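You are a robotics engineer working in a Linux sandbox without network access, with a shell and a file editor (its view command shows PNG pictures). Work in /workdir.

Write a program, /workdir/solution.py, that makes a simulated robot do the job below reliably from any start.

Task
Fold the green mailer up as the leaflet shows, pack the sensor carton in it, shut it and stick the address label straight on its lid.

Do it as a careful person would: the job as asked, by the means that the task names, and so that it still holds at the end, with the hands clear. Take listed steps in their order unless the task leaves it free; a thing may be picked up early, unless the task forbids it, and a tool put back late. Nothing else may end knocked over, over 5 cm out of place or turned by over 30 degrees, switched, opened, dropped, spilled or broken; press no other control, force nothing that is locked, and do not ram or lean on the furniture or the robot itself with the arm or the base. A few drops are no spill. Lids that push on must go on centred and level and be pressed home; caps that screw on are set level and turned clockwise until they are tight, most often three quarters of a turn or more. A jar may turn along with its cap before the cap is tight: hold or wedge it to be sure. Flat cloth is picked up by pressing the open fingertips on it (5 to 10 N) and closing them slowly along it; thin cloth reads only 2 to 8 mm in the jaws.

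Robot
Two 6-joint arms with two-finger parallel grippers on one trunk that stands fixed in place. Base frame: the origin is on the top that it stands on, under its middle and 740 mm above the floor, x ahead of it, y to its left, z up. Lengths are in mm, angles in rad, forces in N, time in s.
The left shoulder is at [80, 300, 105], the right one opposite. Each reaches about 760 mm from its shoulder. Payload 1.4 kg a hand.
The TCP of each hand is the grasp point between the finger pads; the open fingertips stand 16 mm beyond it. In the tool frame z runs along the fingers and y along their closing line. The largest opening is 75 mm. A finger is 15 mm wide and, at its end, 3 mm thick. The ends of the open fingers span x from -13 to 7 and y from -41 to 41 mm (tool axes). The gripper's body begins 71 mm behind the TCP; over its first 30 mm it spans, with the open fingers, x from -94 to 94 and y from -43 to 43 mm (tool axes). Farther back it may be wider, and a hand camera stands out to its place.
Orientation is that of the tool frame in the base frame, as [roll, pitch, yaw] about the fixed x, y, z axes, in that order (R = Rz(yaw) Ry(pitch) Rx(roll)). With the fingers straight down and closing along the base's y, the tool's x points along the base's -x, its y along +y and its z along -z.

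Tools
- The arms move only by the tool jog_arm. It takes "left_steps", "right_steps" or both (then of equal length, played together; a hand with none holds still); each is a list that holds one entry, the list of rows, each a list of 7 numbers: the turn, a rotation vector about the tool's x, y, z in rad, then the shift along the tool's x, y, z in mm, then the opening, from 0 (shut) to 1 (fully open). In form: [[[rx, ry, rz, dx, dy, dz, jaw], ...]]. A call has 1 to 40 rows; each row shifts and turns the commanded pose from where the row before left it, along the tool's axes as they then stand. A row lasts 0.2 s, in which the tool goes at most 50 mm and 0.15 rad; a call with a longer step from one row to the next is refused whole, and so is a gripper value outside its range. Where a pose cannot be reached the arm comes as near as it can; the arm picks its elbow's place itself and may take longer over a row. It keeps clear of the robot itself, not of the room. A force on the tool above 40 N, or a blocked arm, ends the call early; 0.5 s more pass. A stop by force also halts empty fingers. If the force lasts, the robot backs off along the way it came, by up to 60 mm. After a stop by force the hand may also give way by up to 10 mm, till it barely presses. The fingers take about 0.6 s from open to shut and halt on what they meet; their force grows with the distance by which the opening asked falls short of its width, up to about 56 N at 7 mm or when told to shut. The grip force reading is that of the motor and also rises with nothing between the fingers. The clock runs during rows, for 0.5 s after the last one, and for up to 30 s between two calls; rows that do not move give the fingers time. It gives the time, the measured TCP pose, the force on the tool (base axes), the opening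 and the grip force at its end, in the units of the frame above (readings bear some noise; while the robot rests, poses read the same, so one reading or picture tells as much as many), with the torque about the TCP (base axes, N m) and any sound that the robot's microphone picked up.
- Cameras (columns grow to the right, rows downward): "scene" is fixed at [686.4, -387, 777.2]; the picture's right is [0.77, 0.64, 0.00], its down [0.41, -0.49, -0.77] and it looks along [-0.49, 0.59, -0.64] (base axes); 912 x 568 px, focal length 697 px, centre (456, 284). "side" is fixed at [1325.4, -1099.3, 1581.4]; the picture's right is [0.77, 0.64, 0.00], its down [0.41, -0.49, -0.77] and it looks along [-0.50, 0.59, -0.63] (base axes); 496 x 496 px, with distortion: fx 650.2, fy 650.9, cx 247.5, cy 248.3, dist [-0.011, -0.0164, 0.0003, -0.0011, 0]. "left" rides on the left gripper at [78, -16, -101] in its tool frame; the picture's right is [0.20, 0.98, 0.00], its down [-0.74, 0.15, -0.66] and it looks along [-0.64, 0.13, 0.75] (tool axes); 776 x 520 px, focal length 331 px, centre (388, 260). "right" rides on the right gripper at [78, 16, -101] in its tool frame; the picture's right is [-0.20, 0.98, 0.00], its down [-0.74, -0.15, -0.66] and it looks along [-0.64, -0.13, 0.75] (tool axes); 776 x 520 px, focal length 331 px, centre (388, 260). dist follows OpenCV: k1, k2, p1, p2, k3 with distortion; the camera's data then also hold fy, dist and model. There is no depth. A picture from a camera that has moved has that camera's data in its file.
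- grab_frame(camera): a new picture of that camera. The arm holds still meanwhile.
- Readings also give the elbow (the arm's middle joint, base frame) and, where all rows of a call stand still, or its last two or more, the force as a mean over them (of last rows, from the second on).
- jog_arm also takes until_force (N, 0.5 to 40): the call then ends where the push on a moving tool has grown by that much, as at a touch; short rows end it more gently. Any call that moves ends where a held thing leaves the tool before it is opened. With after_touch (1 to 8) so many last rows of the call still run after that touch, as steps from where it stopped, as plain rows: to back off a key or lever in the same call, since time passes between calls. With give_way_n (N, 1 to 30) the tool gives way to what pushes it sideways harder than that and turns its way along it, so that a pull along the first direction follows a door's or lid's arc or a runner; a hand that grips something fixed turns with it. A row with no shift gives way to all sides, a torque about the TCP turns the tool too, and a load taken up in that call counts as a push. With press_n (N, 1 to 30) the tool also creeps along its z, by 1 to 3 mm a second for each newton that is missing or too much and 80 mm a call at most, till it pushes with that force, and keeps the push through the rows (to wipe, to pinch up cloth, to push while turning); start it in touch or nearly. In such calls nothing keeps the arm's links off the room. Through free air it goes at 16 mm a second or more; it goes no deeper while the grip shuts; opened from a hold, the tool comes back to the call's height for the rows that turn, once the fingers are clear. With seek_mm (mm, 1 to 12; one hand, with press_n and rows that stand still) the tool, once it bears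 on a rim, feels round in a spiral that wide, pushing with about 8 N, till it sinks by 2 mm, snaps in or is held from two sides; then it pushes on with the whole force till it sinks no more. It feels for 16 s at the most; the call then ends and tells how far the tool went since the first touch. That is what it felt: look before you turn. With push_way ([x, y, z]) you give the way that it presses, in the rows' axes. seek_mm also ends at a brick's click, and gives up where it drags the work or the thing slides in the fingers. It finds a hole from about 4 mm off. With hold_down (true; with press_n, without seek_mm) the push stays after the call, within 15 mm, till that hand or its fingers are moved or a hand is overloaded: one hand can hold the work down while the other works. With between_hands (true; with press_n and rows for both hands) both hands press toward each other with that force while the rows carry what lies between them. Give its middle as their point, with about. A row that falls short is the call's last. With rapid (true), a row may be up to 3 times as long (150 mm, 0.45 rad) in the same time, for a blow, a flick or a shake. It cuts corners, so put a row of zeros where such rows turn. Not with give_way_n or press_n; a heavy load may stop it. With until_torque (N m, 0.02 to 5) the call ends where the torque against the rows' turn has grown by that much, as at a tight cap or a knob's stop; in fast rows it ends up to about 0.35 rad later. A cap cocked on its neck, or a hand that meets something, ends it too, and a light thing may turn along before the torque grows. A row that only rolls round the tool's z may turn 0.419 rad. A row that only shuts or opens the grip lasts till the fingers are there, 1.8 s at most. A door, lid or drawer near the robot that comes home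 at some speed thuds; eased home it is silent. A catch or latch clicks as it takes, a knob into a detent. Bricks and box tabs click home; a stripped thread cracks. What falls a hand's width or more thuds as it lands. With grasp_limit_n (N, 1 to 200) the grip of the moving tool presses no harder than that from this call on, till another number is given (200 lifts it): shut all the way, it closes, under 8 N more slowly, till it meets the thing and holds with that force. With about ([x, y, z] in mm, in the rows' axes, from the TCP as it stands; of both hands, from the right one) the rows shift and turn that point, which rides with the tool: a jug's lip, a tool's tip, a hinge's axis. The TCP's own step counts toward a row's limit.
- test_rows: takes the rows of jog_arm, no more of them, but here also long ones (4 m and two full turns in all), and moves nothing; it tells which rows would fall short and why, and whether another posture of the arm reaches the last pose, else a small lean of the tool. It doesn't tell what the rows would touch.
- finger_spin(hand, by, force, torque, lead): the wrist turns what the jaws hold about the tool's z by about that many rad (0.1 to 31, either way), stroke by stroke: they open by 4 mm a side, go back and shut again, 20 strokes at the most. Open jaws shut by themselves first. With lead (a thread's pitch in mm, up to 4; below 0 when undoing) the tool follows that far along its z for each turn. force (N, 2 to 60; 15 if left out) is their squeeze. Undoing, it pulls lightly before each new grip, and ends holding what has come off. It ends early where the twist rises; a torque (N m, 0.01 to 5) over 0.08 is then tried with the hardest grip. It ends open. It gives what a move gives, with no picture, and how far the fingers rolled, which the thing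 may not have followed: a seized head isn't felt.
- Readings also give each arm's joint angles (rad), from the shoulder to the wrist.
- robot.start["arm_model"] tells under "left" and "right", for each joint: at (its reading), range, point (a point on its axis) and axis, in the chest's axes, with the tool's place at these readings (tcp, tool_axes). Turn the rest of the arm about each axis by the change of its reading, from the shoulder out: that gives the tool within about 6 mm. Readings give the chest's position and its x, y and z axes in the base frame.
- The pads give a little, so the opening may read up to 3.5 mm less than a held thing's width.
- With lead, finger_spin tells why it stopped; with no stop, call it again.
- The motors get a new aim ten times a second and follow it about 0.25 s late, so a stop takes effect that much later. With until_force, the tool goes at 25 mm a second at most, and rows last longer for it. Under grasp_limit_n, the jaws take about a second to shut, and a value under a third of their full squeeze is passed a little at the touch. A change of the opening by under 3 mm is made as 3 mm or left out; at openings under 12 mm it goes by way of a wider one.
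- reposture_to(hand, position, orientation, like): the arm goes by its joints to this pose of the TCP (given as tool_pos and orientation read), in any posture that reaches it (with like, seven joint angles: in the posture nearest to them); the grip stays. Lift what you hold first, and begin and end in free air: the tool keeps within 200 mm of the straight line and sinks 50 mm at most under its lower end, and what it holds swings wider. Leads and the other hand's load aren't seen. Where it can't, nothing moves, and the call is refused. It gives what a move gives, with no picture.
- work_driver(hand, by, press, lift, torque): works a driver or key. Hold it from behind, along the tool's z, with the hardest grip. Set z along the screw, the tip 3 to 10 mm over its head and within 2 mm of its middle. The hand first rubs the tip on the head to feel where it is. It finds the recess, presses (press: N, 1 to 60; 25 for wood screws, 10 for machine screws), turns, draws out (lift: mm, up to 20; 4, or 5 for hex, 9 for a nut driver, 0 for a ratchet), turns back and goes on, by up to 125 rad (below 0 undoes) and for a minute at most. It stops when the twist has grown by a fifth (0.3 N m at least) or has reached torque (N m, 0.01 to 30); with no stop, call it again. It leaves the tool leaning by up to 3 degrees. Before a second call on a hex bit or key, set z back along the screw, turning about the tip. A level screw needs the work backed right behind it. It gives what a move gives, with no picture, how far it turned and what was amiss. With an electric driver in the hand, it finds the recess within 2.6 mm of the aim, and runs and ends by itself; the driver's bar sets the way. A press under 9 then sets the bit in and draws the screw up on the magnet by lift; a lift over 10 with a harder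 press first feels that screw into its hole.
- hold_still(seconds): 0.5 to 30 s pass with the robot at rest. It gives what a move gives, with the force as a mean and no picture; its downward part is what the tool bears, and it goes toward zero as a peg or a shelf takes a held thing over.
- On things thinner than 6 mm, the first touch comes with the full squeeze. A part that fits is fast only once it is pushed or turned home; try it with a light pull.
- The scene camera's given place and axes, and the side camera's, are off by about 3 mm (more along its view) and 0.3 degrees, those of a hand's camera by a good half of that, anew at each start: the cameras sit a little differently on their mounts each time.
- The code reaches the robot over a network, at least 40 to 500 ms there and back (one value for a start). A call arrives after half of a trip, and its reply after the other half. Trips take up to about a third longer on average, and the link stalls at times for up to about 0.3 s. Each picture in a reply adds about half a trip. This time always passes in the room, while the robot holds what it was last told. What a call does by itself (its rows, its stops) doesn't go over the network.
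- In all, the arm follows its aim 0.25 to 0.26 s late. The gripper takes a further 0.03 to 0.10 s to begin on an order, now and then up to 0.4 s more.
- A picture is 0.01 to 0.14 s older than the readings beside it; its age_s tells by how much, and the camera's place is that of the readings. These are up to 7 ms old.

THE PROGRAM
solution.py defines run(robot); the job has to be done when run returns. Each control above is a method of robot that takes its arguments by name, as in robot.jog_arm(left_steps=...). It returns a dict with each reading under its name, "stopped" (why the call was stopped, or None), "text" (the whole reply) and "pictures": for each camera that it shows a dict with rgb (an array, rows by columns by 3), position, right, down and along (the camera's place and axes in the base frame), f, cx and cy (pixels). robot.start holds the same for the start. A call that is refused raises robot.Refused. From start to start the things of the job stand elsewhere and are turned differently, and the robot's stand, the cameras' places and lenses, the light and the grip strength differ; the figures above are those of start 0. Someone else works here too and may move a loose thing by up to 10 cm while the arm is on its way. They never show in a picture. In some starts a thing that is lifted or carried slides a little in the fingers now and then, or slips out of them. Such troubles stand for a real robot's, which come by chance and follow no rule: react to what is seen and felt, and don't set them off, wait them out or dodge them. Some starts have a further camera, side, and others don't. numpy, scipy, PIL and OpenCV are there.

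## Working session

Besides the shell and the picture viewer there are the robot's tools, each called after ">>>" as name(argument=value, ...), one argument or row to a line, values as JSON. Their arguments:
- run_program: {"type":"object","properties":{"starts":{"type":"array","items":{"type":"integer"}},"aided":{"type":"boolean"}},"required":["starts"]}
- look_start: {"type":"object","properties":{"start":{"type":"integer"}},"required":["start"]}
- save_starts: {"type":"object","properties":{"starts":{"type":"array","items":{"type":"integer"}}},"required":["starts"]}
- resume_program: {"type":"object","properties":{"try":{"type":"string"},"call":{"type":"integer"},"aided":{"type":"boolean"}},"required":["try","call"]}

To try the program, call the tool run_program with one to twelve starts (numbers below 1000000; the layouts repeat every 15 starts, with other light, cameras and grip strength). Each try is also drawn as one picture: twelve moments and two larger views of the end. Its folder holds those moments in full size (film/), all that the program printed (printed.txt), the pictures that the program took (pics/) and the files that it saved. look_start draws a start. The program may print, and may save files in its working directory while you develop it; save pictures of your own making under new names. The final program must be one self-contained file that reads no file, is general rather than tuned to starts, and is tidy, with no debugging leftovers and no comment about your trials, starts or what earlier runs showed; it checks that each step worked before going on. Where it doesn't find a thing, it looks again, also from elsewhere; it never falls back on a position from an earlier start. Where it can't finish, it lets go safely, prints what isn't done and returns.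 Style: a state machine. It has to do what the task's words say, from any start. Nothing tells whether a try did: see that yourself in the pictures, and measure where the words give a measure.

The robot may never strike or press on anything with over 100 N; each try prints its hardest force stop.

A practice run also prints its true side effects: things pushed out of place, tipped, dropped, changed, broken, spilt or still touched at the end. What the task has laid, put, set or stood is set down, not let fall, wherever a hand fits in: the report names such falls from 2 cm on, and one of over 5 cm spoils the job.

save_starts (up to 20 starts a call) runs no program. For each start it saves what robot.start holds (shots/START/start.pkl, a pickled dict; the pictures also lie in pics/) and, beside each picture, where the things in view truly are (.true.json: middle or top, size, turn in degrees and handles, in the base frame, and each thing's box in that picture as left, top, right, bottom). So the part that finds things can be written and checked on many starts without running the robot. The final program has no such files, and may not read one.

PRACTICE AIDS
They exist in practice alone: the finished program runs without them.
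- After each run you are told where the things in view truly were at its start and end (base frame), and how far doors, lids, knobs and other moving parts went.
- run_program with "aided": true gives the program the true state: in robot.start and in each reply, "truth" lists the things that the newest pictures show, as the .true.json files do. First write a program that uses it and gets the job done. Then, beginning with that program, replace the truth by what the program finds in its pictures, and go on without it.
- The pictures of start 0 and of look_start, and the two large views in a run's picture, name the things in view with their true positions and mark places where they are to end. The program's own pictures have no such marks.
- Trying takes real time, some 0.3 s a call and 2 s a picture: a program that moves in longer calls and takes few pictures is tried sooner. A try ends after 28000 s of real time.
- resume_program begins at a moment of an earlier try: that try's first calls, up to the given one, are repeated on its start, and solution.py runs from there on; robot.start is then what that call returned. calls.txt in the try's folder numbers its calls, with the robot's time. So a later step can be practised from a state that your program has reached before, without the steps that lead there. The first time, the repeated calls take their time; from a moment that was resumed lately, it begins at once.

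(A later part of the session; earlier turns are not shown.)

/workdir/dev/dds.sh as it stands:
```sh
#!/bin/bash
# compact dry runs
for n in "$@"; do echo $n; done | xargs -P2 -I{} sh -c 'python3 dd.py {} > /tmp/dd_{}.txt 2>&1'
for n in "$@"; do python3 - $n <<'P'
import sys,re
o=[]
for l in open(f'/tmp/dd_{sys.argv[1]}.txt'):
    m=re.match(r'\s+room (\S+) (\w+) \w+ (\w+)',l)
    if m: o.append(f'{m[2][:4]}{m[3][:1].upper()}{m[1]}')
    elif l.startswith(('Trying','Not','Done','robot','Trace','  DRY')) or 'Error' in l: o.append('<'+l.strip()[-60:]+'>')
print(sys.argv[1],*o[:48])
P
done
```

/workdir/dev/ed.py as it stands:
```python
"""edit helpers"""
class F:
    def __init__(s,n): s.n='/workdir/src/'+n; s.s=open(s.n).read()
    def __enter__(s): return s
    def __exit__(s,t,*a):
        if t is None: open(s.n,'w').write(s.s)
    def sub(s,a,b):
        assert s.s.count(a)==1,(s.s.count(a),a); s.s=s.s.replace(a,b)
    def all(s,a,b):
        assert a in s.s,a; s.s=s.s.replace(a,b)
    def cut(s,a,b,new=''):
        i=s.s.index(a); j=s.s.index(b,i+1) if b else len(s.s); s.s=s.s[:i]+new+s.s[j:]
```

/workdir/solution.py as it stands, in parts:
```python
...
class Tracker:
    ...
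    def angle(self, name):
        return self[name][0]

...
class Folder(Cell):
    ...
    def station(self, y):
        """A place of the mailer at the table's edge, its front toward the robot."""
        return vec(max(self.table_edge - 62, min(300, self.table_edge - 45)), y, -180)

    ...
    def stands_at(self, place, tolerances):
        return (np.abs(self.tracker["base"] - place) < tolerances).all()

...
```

```bash
cd /workdir; cat src/g_job.py; grep -n "def fold_flaps" -A70 src/*.py | head -150
```

```text
from f_label import *
from collections import Counter


# ---------------------------------------------------------------- the job

MOST_VISITS = 18    # to one state
MOST_FAILURES = 6   # in one state


class Job(Labeller):
    """The state machine. A state checks how things stand, does one step and names the state that comes next."""

    def survey(self):
        """find the table's edge, the mailer, the carton and the label"""
        place, view = self.seek("the mailer", find_blank, [self.view("scene")])
        self.tracker.reset("base", place, [8, 8, 3])
        self.views = [view]
        if not self.tracker.update(self.views):
            raise Failed("did not find the mailer's edges")
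        sightings = []
        for what, finder, note in (("the carton", find_carton, self.note_carton),
                                   ("the label", find_label, self.note_label)):
            place, view = self.seek(what, finder, self.views)
            note(place)
            sightings.append((view, finder, note))
        self.floor = 0.0
        views = self.calibrate(LEFT, 4) + self.calibrate(RIGHT, 3) + self.views[-1:]
        self.table_edge = find_table_edge(map(self.tracker.prepare, views))
        for view, finder, note in sightings:
            self.tracker.locate(view)
            place, sure = finder(view)
            if sure:
                note(place)
        return self.lift_front

    def lift_front(self):
        """lift the front wall"""
        if self.tracker.angle("front") > 31:
            return self.turn_round
        places = [across for across in (0, -25, 25, -45, 45) if 16 < self.overhang(across) < 46]
        if places:
            self.pinch_up(places)
        else:
            self.slide((30 - self.overhang(0)) * X)
        return self.lift_front

    def turn_round(self):
        """turn the mailer's front toward the robot"""
        goal = self.aside(1, 30)
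        goal[0] = np.clip(240, goal[0] - 50, goal[0] - 42)
        if self.stands_at(goal, (30, 50, 18)):
            return self.stand_front
        self.drag(goal)
        return self.turn_round

    def stand_front(self):
        """fold the front wall"""
        if self.tracker.angle("front") > 76:
            return self.lift_back
        self.fold_front(142, self.aside(1, 30) - 18 * X)
        return self.stand_front

    def held_for(self, side, aside=0):
        """Whether the other hand holds the mailer for work on this side; if not, it takes hold."""
        holder = WORKER[-side]
        if holder in self.holding:
            return True
        self.take(holder, self.aside(side, aside))
        return False

    def lift_back(self):
        """lift the back wall"""
        self.release()
        if self.tracker.angle("back") > 28:
            return self.stand_back
        place = self.aside(1, 30) - 18 * X
        if self.stands_at(place, (13, 30, 7)):
            self.pin_down(LEFT)
            self.raise_back(RIGHT, 85)
        else:
            self.take(LEFT, place)
        return self.lift_back

    def stand_back(self):
        """fold the back wall"""
        if self.tracker.angle("back") > 70:
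            return self.fold_ears
        if self.held_for(1, 30):
            self.fold_back(RIGHT, 160)
        return self.stand_back

    def fold_ears(self):
        """fold the ears in"""
        for side, ear in product(SIDES, ("back ear", "front ear")):
            if self.tracker.angle((ear, side)) < 55:
                if self.held_for(side):
                    self.fold_ear((ear, side), 148)
                return self.fold_ears
        return self.lock_sides

    def lock_sides(self):
        """roll the side walls over and click them home"""
        for side in (-1, 1):
            if ("inner", side) not in self.tracker.fixed:
                if min(self.tracker.angle((ear, side)) for ear in ("back ear", "front ear")) < 45:
                    return self.fold_ears
                if self.tracker.angle(("outer", side)) < 18:
                    self.tip_over(side, 52)
                elif self.held_for(side):
                    if self.tracker.angle("back") < 86 and ("inner", -side) not in self.tracker.fixed:
                        self.fold_back(WORKER[side], 94)
                    self.roll_side(side)
                return self.lock_sides
        self.expect({"front": 89, "back": 90}, 1, 0)
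        self.tracker.fixed |= {"front", "back"}
        return self.pack_carton

    def pack_carton(self):
        """pack the carton"""
        if self.holding:
            self.carry_to(self.station(0))
        self.note_carton(self.seek("the carton", self.sight_carton, self.views)[0])
        self.floor, flat, inside = 0.0, self.carton[3] == CARTON[2], self.carton_off() < 0
        if flat and self.carton_off() > 70 and not self.stands_at(self.station(0), (25, 25, 12)):
            self.take(LEFT, self.station(0))
            return self.pack_carton
        options = self.carton_options() if flat or inside else []
        if options:
            return self.check_carton if self.move_carton(options) and flat else self.pack_carton
        self.draw_carton()
        return self.check_carton if flat and inside else self.pack_carton

    def check_carton(self):
        """find the carton in the mailer"""
        self.note_carton(self.seek("the carton", find_carton, self.views)[0])
        if (np.abs(self.carton_top()[:2]) > 30).any():
            return self.pack_carton
        del self.things["carton"]
        self.riders["carton"] = apply(level(vec(0, 0, 90), CARD), carton_corners())
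        return self.fold_flaps

    def fold_flaps(self):
        """fold the lid's flaps and lead them in"""
        if self.tracker.angle("lid") > 60:
            return self.press_home
        if self.tracker.angle("lid") < 15 and not self.stands_at(self.station(-10), (35, 60, 20)):
            self.take(LEFT, self.station(0))
            self.carry_to(self.station(0))
        if self.tracker.angle("tuck") > 45:
            self.lead_wings_in(RIGHT)
        else:
            self.crease_wings(RIGHT)
            self.lean_lid(LEFT)
        self.shut_lid(RIGHT, self.fold_tuck(RIGHT))
        return self.press_home

    def press_home(self):
        """press the lid home"""
        if self.tracker.angle("lid") < 86 or self.tracker.angle("tuck") < 75:
            self.press_lid()
        if self.tracker.angle("lid") < 80 or self.tracker.angle("tuck") < 75:
            raise Failed("the lid sprang up again")
        self.expect(SHUT, 0.5, 2)
        self.tracker.fixed |= set(SHUT)
        return self.take_label

    def take_label(self):
        """take the label from its feeder"""
        self.note_label(self.seek("the label", find_label, self.view_from_above(self.label[:3, 3], (170, 230)))[0])
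        self.peel()
        return self.stick_label

    def stick_label(self):
        """stick the label on the lid"""
        amiss = self.offer_label() if self.gap(LEFT) < 5 else None
        if amiss is not None:
            self.lay(amiss)
            return self.check_label
        self.things.pop("label", None)
        return self.take_label if self.label_on_lid() is None else self.press_label

    def press_label(self):
        """press the label on"""
        self.rub_down()
        return self.check_label

    def check_label(self):
        """find the label straight on the lid"""
        amiss = self.label_on_lid()
        if amiss is None or (np.abs(amiss) > (12, 25, 10)).any():
            raise Failed("the label is not in its place")
        return self.clear_hands

    def clear_hands(self):
        """take the hands away"""
        self.withdraw()

    def withdraw(self):
        """Let go of everything and park the arms."""
        for hand in HANDS:
            gripping = self.gap(hand) > self.opening[hand] + 1
            near = min(Obstacles(self, hand).clearances(*self.where(hand))[:2]) < 25
            if hand not in self.holding and (gripping or near):
                with suppress(*self.troubles):
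                    self.draw_off(hand, max(24, self.gap(hand) + 6) if self.gap(hand) > 1 else 0, 60)
        with suppress(*self.troubles):
            self.release()
        for hand in HANDS * 2:
            with suppress(*self.troubles):
                self.park(hand)

    def recover(self):
        """Get clear and see anew how things stand. False if the mailer is nowhere to be seen."""
        self.things.pop("label", None)
        self.withdraw()
        self.tracker.loosen("base", [12, 12, 6])
        for name in set(CREASES) - self.tracker.fixed:
            self.tracker.loosen(name, 8 if abs(self.tracker.angle(name)) > 5 else 1)
        for _ in range(2):
            views = []
            for hand in HANDS:
                with suppress(*self.troubles):
                    views += self.calibrate(hand, 1)
            if views:
                break
            with suppress(*self.troubles):
                if not self.tracker.relocate(self.views[:-1] + [self.view("scene")]):
                    return False
        return True

    def work(self):
        state, visits, failures = self.survey, Counter(), Counter()
        while state:
            self.trace_state(state)
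            visits[state.__name__] += 1
            if visits[state.__name__] > MOST_VISITS or failures[state.__name__] >= MOST_FAILURES:
                self.withdraw()
                print("Not done: could not %s, nor do what comes after that." % state.__doc__)
                return
            self.whim = 4.0 * max(0, failures[state.__name__] - 1)
            try:
                state = state()
            except self.troubles as trouble:
                print("Trying again to %s: %s." % (state.__doc__, trouble))
                failures[state.__name__] += 1 if self.recover() or state == self.survey else MOST_FAILURES
        print("Done.")


def run(robot):
    Job(robot).work()
src/g_job.py:143:    def fold_flaps(self):
src/g_job.py-144-        """fold the lid's flaps and lead them in"""
src/g_job.py-145-        if self.tracker.angle("lid") > 60:
src/g_job.py-146-            return self.press_home
src/g_job.py-147-        if self.tracker.angle("lid") < 15 and not self.stands_at(self.station(-10), (35, 60, 20)):
src/g_job.py-148-            self.take(LEFT, self.station(0))
src/g_job.py-149-            self.carry_to(self.station(0))
src/g_job.py-150-        if self.tracker.angle("tuck") > 45:
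src/g_job.py-151-            self.lead_wings_in(RIGHT)
src/g_job.py-152-        else:
src/g_job.py-153-            self.crease_wings(RIGHT)
src/g_job.py-154-            self.lean_lid(LEFT)
src/g_job.py-155-        self.shut_lid(RIGHT, self.fold_tuck(RIGHT))
src/g_job.py-156-        return self.press_home
src/g_job.py-157-
src/g_job.py-158-    def press_home(self):
src/g_job.py-159-        """press the lid home"""
src/g_job.py-160-        if self.tracker.angle("lid") < 86 or self.tracker.angle("tuck") < 75:
src/g_job.py-161-            self.press_lid()
src/g_job.py-162-        if self.tracker.angle("lid") < 80 or self.tracker.angle("tuck") < 75:
src/g_job.py-163-            raise Failed("the lid sprang up again")
src/g_job.py-164-        self.expect(SHUT, 0.5, 2)
src/g_job.py-165-        self.tracker.fixed |= set(SHUT)
src/g_job.py-166-        return self.take_label
src/g_job.py-167-
src/g_job.py-168-    def take_label(self):
src/g_job.py-169-        """take the label from its feeder"""
src/g_job.py-170-        self.note_label(self.seek("the label", find_label, self.view_from_above(self.label[:3, 3], (170, 230)))[0])
src/g_job.py-171-        self.peel()
src/g_job.py-172-        return self.stick_label
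src/g_job.py-173-
src/g_job.py-174-    def stick_label(self):
src/g_job.py-175-        """stick the label on the lid"""
src/g_job.py-176-        amiss = self.offer_label() if self.gap(LEFT) < 5 else None
src/g_job.py-177-        if amiss is not None:
src/g_job.py-178-            self.lay(amiss)
src/g_job.py-179-            return self.check_label
src/g_job.py-180-        self.things.pop("label", None)
src/g_job.py-181-        return self.take_label if self.label_on_lid() is None else self.press_label
src/g_job.py-182-
src/g_job.py-183-    def press_label(self):
src/g_job.py-184-        """press the label on"""
src/g_job.py-185-        self.rub_down()
src/g_job.py-186-        return self.check_label
src/g_job.py-187-
src/g_job.py-188-    def check_label(self):
src/g_job.py-189-        """find the label straight on the lid"""
src/g_job.py-190-        amiss = self.label_on_lid()
src/g_job.py-191-        if amiss is None or (np.abs(amiss) > (12, 25, 10)).any():
src/g_job.py-192-            raise Failed("the label is not in its place")
src/g_job.py-193-        return self.clear_hands
src/g_job.py-194-
src/g_job.py-195-    def clear_hands(self):
src/g_job.py-196-        """take the hands away"""
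src/g_job.py-197-        self.withdraw()
src/g_job.py-198-
src/g_job.py-199-    def withdraw(self):
src/g_job.py-200-        """Let go of everything and park the arms."""
src/g_job.py-201-        for hand in HANDS:
src/g_job.py-202-            gripping = self.gap(hand) > self.opening[hand] + 1
src/g_job.py-203-            near = min(Obstacles(self, hand).clearances(*self.where(hand))[:2]) < 25
src/g_job.py-204-            if hand not in self.holding and (gripping or near):
src/g_job.py-205-                with suppress(*self.troubles):
src/g_job.py-206-                    self.draw_off(hand, max(24, self.gap(hand) + 6) if self.gap(hand) > 1 else 0, 60)
src/g_job.py-207-        with suppress(*self.troubles):
src/g_job.py-208-            self.release()
src/g_job.py-209-        for hand in HANDS * 2:
src/g_job.py-210-            with suppress(*self.troubles):
src/g_job.py-211-                self.park(hand)
src/g_job.py-212-
src/g_job.py-213-    def recover(self):
```

```bash
cd /workdir; grep -n "def station" -A12 src/*.py; grep -n "def stands_at" -A10 src/*.py; grep -n "def aside" -A10 src/*.py; grep -n "def crease_wings" -A45 src/*.py; grep -n "whim" src/*.py; grep -n "def move_carton" -A50 src/*.py
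```

```text
src/d_fold.py:338:    def station(self, y):
src/d_fold.py-339-        """A place of the mailer at the table's edge, its front toward the robot."""
src/d_fold.py-340-        return vec(max(self.table_edge - 62, min(300, self.table_edge - 45)), y, -180)
src/d_fold.py-341-
src/d_fold.py-342-    def aside(self, side, more=0):
src/d_fold.py-343-        """The station for work on one side: the nearer the table's edge, the farther from the working arm."""
src/d_fold.py-344-        return vec(self.table_edge - 62, side * (50 + more + 2 * max(0, 380 - self.table_edge)), -180)
src/d_fold.py-345-
src/d_fold.py-346-    def stands_at(self, place, tolerances):
src/d_fold.py-347-        return (np.abs(self.tracker["base"] - place) < tolerances).all()
src/d_fold.py-348-
src/d_fold.py-349-    def release(self):
src/d_fold.py-350-        if self.holding:
src/d_fold.py:346:    def stands_at(self, place, tolerances):
src/d_fold.py-347-        return (np.abs(self.tracker["base"] - place) < tolerances).all()
src/d_fold.py-348-
src/d_fold.py-349-    def release(self):
src/d_fold.py-350-        if self.holding:
src/d_fold.py-351-            super().release()
src/d_fold.py-352-            self.expect({"front": min(80, self.tracker.angle("front"))}, 5, 4)
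src/d_fold.py-353-
src/d_fold.py-354-    def take(self, hand, place):
src/d_fold.py-355-        """Grip the front wall, bring the mailer to a place and hold it down there."""
src/d_fold.py-356-        self.release()
src/d_fold.py:342:    def aside(self, side, more=0):
src/d_fold.py-343-        """The station for work on one side: the nearer the table's edge, the farther from the working arm."""
src/d_fold.py-344-        return vec(self.table_edge - 62, side * (50 + more + 2 * max(0, 380 - self.table_edge)), -180)
src/d_fold.py-345-
src/d_fold.py-346-    def stands_at(self, place, tolerances):
src/d_fold.py-347-        return (np.abs(self.tracker["base"] - place) < tolerances).all()
src/d_fold.py-348-
src/d_fold.py-349-    def release(self):
src/d_fold.py-350-        if self.holding:
src/d_fold.py-351-            super().release()
src/d_fold.py-352-            self.expect({"front": min(80, self.tracker.angle("front"))}, 5, 4)
src/e_pack.py:197:    def crease_wings(self, first):
src/e_pack.py-198-        """Ends with the second hand still gripping its wing."""
src/e_pack.py-199-        def stages_of(turn):
src/e_pack.py-200-            return [stage for stages, _ in self.wing_phases(first, turn) for stage in stages]
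src/e_pack.py-201-
src/e_pack.py-202-        _, details = self.choose("crease the wings", stages_of, [(-turn / 5, None, (turn,)) for turn in (22, 28, 34)])
src/e_pack.py-203-        self.trace("wings", None, details)
src/e_pack.py-204-        for hand in HANDS:
src/e_pack.py-205-            self.arrive(hand, [stages_of(*details)[0][hand]])
src/e_pack.py-206-        for stages, seconds in self.wing_phases(first, *details):
src/e_pack.py-207-            self.together(stages, 12, grasp_limit_n=GRIP)
src/e_pack.py-208-            if seconds:
src/e_pack.py-209-                self.wait(seconds)
src/e_pack.py-210-        self.draw_off(first, 20, 45)
src/e_pack.py-211-        self.expect({"lid": 0, "tuck": 0, WINGS[first]: 85, WINGS[opposite(first)]: 48}, 5, 5,
src/e_pack.py-212-                    self.station(-25 * WINGS[first][1]))
src/e_pack.py-213-
src/e_pack.py-214-    def lean_lid(self, hand):
src/e_pack.py-215-        self.move(hand, [self.wing_step(hand, LEAN, {"lid": lid, WINGS[hand]: 47}, push=8)
src/e_pack.py-216-                         for lid in (0, 10, 20, STOP + 2)], 8)
src/e_pack.py-217-        self.trace("leans", hand)
src/e_pack.py-218-        self.expect({"lid": STOP}, 3, 4)
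src/e_pack.py-219-        self.holding[hand] = self.aim[hand], 20
src/e_pack.py-220-        self.look(opposite(hand))
src/e_pack.py-221-
src/e_pack.py-222-    def lead_wings_in(self, first):
src/e_pack.py-223-        """For a lid that is creased all round: both hands lead the wings in, and the second goes on holding."""
src/e_pack.py-224-        second, goal = opposite(first), self.station(-5 * WINGS[first][1])
src/e_pack.py-225-        square = {WINGS[first]: 86, WINGS[second]: 90}
src/e_pack.py-226-
src/e_pack.py-227-        def stage(folds=(), place=None, gap=0.0, back=0.0, push=0.0):
src/e_pack.py-228-            return paired({hand: self.wing_step(hand, LEAN, folds, place, gap, back, push) for hand in HANDS})
src/e_pack.py-229-
src/e_pack.py-230-        for hand in HANDS:
src/e_pack.py-231-            self.arrive(hand, [stage(gap=26, back=40)[hand]])
src/e_pack.py-232-        self.together([stage(gap=26, back=40), stage(gap=26)], 12, grasp_limit_n=GRIP)
src/e_pack.py-233-        self.together([stage()], 12)
src/e_pack.py-234-        self.together([stage({"lid": 10}, goal)] + [stage({"lid": lid, **square}, goal, push=lid / 10)
src/e_pack.py-235-                                                    for lid in (10, 18, 27, 36)], 8)
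src/e_pack.py-236-        self.draw_off(first, 16, 50)
src/e_pack.py-237-        self.expect({"lid": 34, **square}, 3, 5, goal)
src/e_pack.py-238-        self.holding[second] = self.aim[second], 16
src/e_pack.py-239-        self.look(first)
src/e_pack.py-240-
src/e_pack.py-241-    def straddle(self, aim, folds, reach, gap, push=0.0, down=0.0, tilt=None):
src/e_pack.py-242-        """One fingertip is on the tuck flap, `reach` from its crease, and pushes it; the other is over the lid."""
src/c_motion.py:158:        self.berth, self.whim, self.random = BERTHS[0], 0.0, np.random.default_rng(0)
src/c_motion.py:211:        Up to `whim` is added by chance, so that a plan that keeps failing is not chosen for ever.
src/c_motion.py:213:        options = [(bonus + self.whim * self.random.random(), hand, details) for bonus, hand, details in options]
src/g_job.py:241:            self.whim = 4.0 * max(0, failures[state.__name__] - 1)
src/e_pack.py:91:    def move_carton(self, options):
src/e_pack.py-92-        """False if a close look shows that it lies otherwise than was thought."""
src/e_pack.py-93-        hand, details = self.approach("move the carton", self.carton_steps, options)
src/e_pack.py-94-        place, sure = self.sight_carton(self.views[0], self.carton)
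src/e_pack.py-95-        self.trace("close", None, (place, sure))
src/e_pack.py-96-        if not sure:
src/e_pack.py-97-            raise Failed("the carton is not where it was")
src/e_pack.py-98-        moved = np.abs(place - self.carton).max() > 20
src/e_pack.py-99-        self.note_carton(place)
src/e_pack.py-100-        if moved:
src/e_pack.py-101-            return False
src/e_pack.py-102-        steps = self.carton_steps(*details)
src/e_pack.py-103-        self.move(hand, steps[:1])
src/e_pack.py-104-        self.trim(hand, steps[0])
src/e_pack.py-105-        self.move(hand, steps[1:2], 12)
src/e_pack.py-106-        self.set_gap(hand, 0, grasp_limit_n=30)
src/e_pack.py-107-        del self.things["carton"]
src/e_pack.py-108-        try:
src/e_pack.py-109-            self.carry(hand, [], 0)
src/e_pack.py-110-            self.carry(hand, steps[2:-1], 20)
src/e_pack.py-111-            held = self.pose(hand) @ inv(self.carton_steps(*details[:2], 0, details[3])[1].pose) @ level(place)
src/e_pack.py-112-            self.look(hand, covering=[apply(held, carton_corners(place[3]) * 1.2)])
src/e_pack.py-113-            self.tracker.hide_robot(self.views[0])
src/e_pack.py-114-            slip, sure = fit_carton(self.views[0], lambda n: held @ frame((n[0], 0, n[1] / 2), rot(Y, n[2] / 2)),
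src/e_pack.py-115-                                    [np.zeros(3)], place[3:])
src/e_pack.py-116-            *_, over, down = self.carton_steps(*details, slip[0] * sure)
src/e_pack.py-117-            self.carry(hand, [over], 10)
src/e_pack.py-118-            self.trim(hand, over)
src/e_pack.py-119-            self.carry(hand, [down], 10)
src/e_pack.py-120-            if self.pose(hand)[2, 3] > down.pose[2, 3] + 22:
src/e_pack.py-121-                raise Failed("the carton caught on a wall")
src/e_pack.py-122-        except Failed:
src/e_pack.py-123-            self.set_back(hand, steps)
src/e_pack.py-124-            raise
src/e_pack.py-125-        self.draw_off(hand, self.carton_width + 6, 70)
src/e_pack.py-126-        goal = self.tracker.base() @ details[3]
src/e_pack.py-127-        self.note_carton(vec(*goal[:2, 3], self.tracker["base"][2] + 90, place[3]))
src/e_pack.py-128-        self.expect(shift=4)
src/e_pack.py-129-        self.look(hand)
src/e_pack.py-130-        return True
src/e_pack.py-131-
src/e_pack.py-132-    def draw_carton(self):
src/e_pack.py-133-        """Draw the carton by its top toward more room; across its length if it is on its side, which lays it flat."""
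src/e_pack.py-134-        top, axes = self.carton_top(), self.tracker.base()[:3, :3]
src/e_pack.py-135-        shift = axes @ ((0 if self.carton_off() < 0 else OPEN_SPOT) - top) * (0.7, 0.7, 0)
src/e_pack.py-136-        if self.carton[3] > CARTON[2]:
src/e_pack.py-137-            across = level(self.carton)[:3, 1]
src/e_pack.py-138-            shift = across * np.copysign(48, across @ shift)
src/e_pack.py-139-            top += 7 * unit(shift) @ axes
src/e_pack.py-140-        hand = self.draw_along("draw the carton along", top, unit(shift) * np.clip(np.linalg.norm(shift), 5, 70))
src/e_pack.py-141-        self.note_carton(self.carton + (*shift[:2], 0, 0))
```

```bash
cd /workdir/dev; cat > /tmp/e1.py <<'EOF'
from ed import *
with F('g_job.py') as f:
    f.sub('''        if self.tracker.angle("lid") < 15 and not self.stands_at(self.station(-10), (35, 60, 20)):
''','''        leeway = (12, 25, 6) if self.whim else (35, 60, 20)
        if self.tracker.angle("lid") < 15 and not self.stands_at(self.station(-10), leeway):
''')
EOF
PYTHONPATH=.:$PYTHONPATH python3 /tmp/e1.py; export OMP_NUM_THREADS=1; python3 build.py; timeout 100 ./dds.sh 0 11 | tail -12; mkdir -p ../bak/10; cp -r ../src ../solution.py ../bak/10/; diff ../bak/09/solution.py ../solution.py
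```

```text
undefined set() lines 2713 False
0 slidB20 liftF10 dragM0 foldF3 holdB4 raisB16 takeM6 foldB11 takeM11 foldE6 foldE4 takeM9 foldE6 foldE3 tipM17 takeM11 rollA5 tipM15 takeM5 rollA6 moveC1 moveC1 creaW1 foldT6 takeL13 pinL10 <DRY short right [0.91, 0.42, 1.0, 1.61, 1.61, -1.07]> <DRY short right [0.82, 0.4, 1.03, 1.6, 1.61, -1.03]> <DRY short right [0.73, 0.37, 1.06, 1.58, 1.61, -0.98]> <DRY short right [0.64, 0.35, 1.09, 1.57, 1.61, -0.93]> <Done.> <robot s 653.2 cpu 29>
11 slidB8 liftF10 liftF12 dragM7 foldF2 holdB4 raisB14 takeM5 foldB16 takeM7 foldE5 foldE3 takeM8 foldE2 foldE3 tipM13 takeM7 rollA5 tipM16 takeM1 rollA6 moveC1 moveC1 creaW1 foldT6 takeL14 pinL10 <DRY short right [0.99, 0.32, 1.14, 1.58, 1.62, -0.99]> <Done.> <robot s 678.0 cpu 32>
684a685,697
>     def relocate(self, views):
>         """Put the estimate wherever on the table it covers most green; False if it covers little."""
>         def score(place):
>             self["base"][:] = place
>             return self.overlap(views)
> 
>         last = self["base"].copy()
>         places = cuboid(range(120, 441, 40), range(-480, 481, 40), last[2] + np.arange(-60, 61, 20))
>         place = climb(score, max(last, *places, key=score), (20, 10, 5), (1, 1, 0.5))
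>         found = score(place) > 30 * AREA
>         self.reset("base", place if found else last, [20, 20, 12])
>         return found
> 
1256c1269
<         """Open the fingers where they are and draw them back."""
---
>         """Open the fingers where they are and draw them back. False if that was stopped."""
1258c1271
<         self.play({hand: [(aim, gap)] * 3 + [(frame(rise * Z) @ aim @ frame(-distance * Z), gap)]}, 15)
---
>         return self.play({hand: [(aim, gap)] * 3 + [(frame(rise * Z) @ aim @ frame(-distance * Z), gap)]}, 15)
1912,1913c1925,1926
<         self.draw_off(hand, 24, 75)
<         self.play({hand: [(frame(self.tracker.base()[:3, 1] * side * 80) @ self.aim[hand], 24)]}, 20)
---
>         away = frame(self.tracker.base()[:3, 1] * side * 80)
>         free = self.draw_off(hand, 24, 75) and self.play({hand: [(away @ self.aim[hand], 24)]}, 20)
1916c1929
<         if self.clicks >= clicks or self.tracker.beats([self.view(hand), self.view("scene")], sprung):
---
>         if self.clicks >= clicks or free and self.tracker.beats([self.view(hand), self.view("scene")], sprung):
2110c2123
<             raise Failed("the hands were stopped at the lid")
---
>             raise Failed("the hands were stopped at the lid (%s)" % (self.readings["stopped"] or "out of reach"))
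2595a2609,2612
>         leeway = (12, 25, 6) if self.whim else (35, 60, 20)
>         if self.tracker.angle("lid") < 15 and not self.stands_at(self.station(-10), leeway):
>             self.take(LEFT, self.station(0))
>             self.carry_to(self.station(0))
2648c2665,2667
<             if hand not in self.holding and min(Obstacles(self, hand).clearances(*self.where(hand))[:2]) < 25:
---
>             gripping = self.gap(hand) > self.opening[hand] + 1
>             near = min(Obstacles(self, hand).clearances(*self.where(hand))[:2]) < 25
>             if hand not in self.holding and (gripping or near):
2658c2677
<         """Get clear and see anew how things stand."""
---
>         """Get clear and see anew how things stand. False if the mailer is nowhere to be seen."""
2664c2683,2689
<         for hand in HANDS:
---
>         for _ in range(2):
>             views = []
>             for hand in HANDS:
>                 with suppress(*self.troubles):
>                     views += self.calibrate(hand, 1)
>             if views:
>                 break
2666c2691,2693
<                 self.calibrate(hand, 1)
---
>                 if not self.tracker.relocate(self.views[:-1] + [self.view("scene")]):
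>                     return False
>         return True
2681,2682c2708
<                 failures[state.__name__] += 1
<                 self.recover()
---
>                 failures[state.__name__] += 1 if self.recover() or state == self.survey else MOST_FAILURES
```

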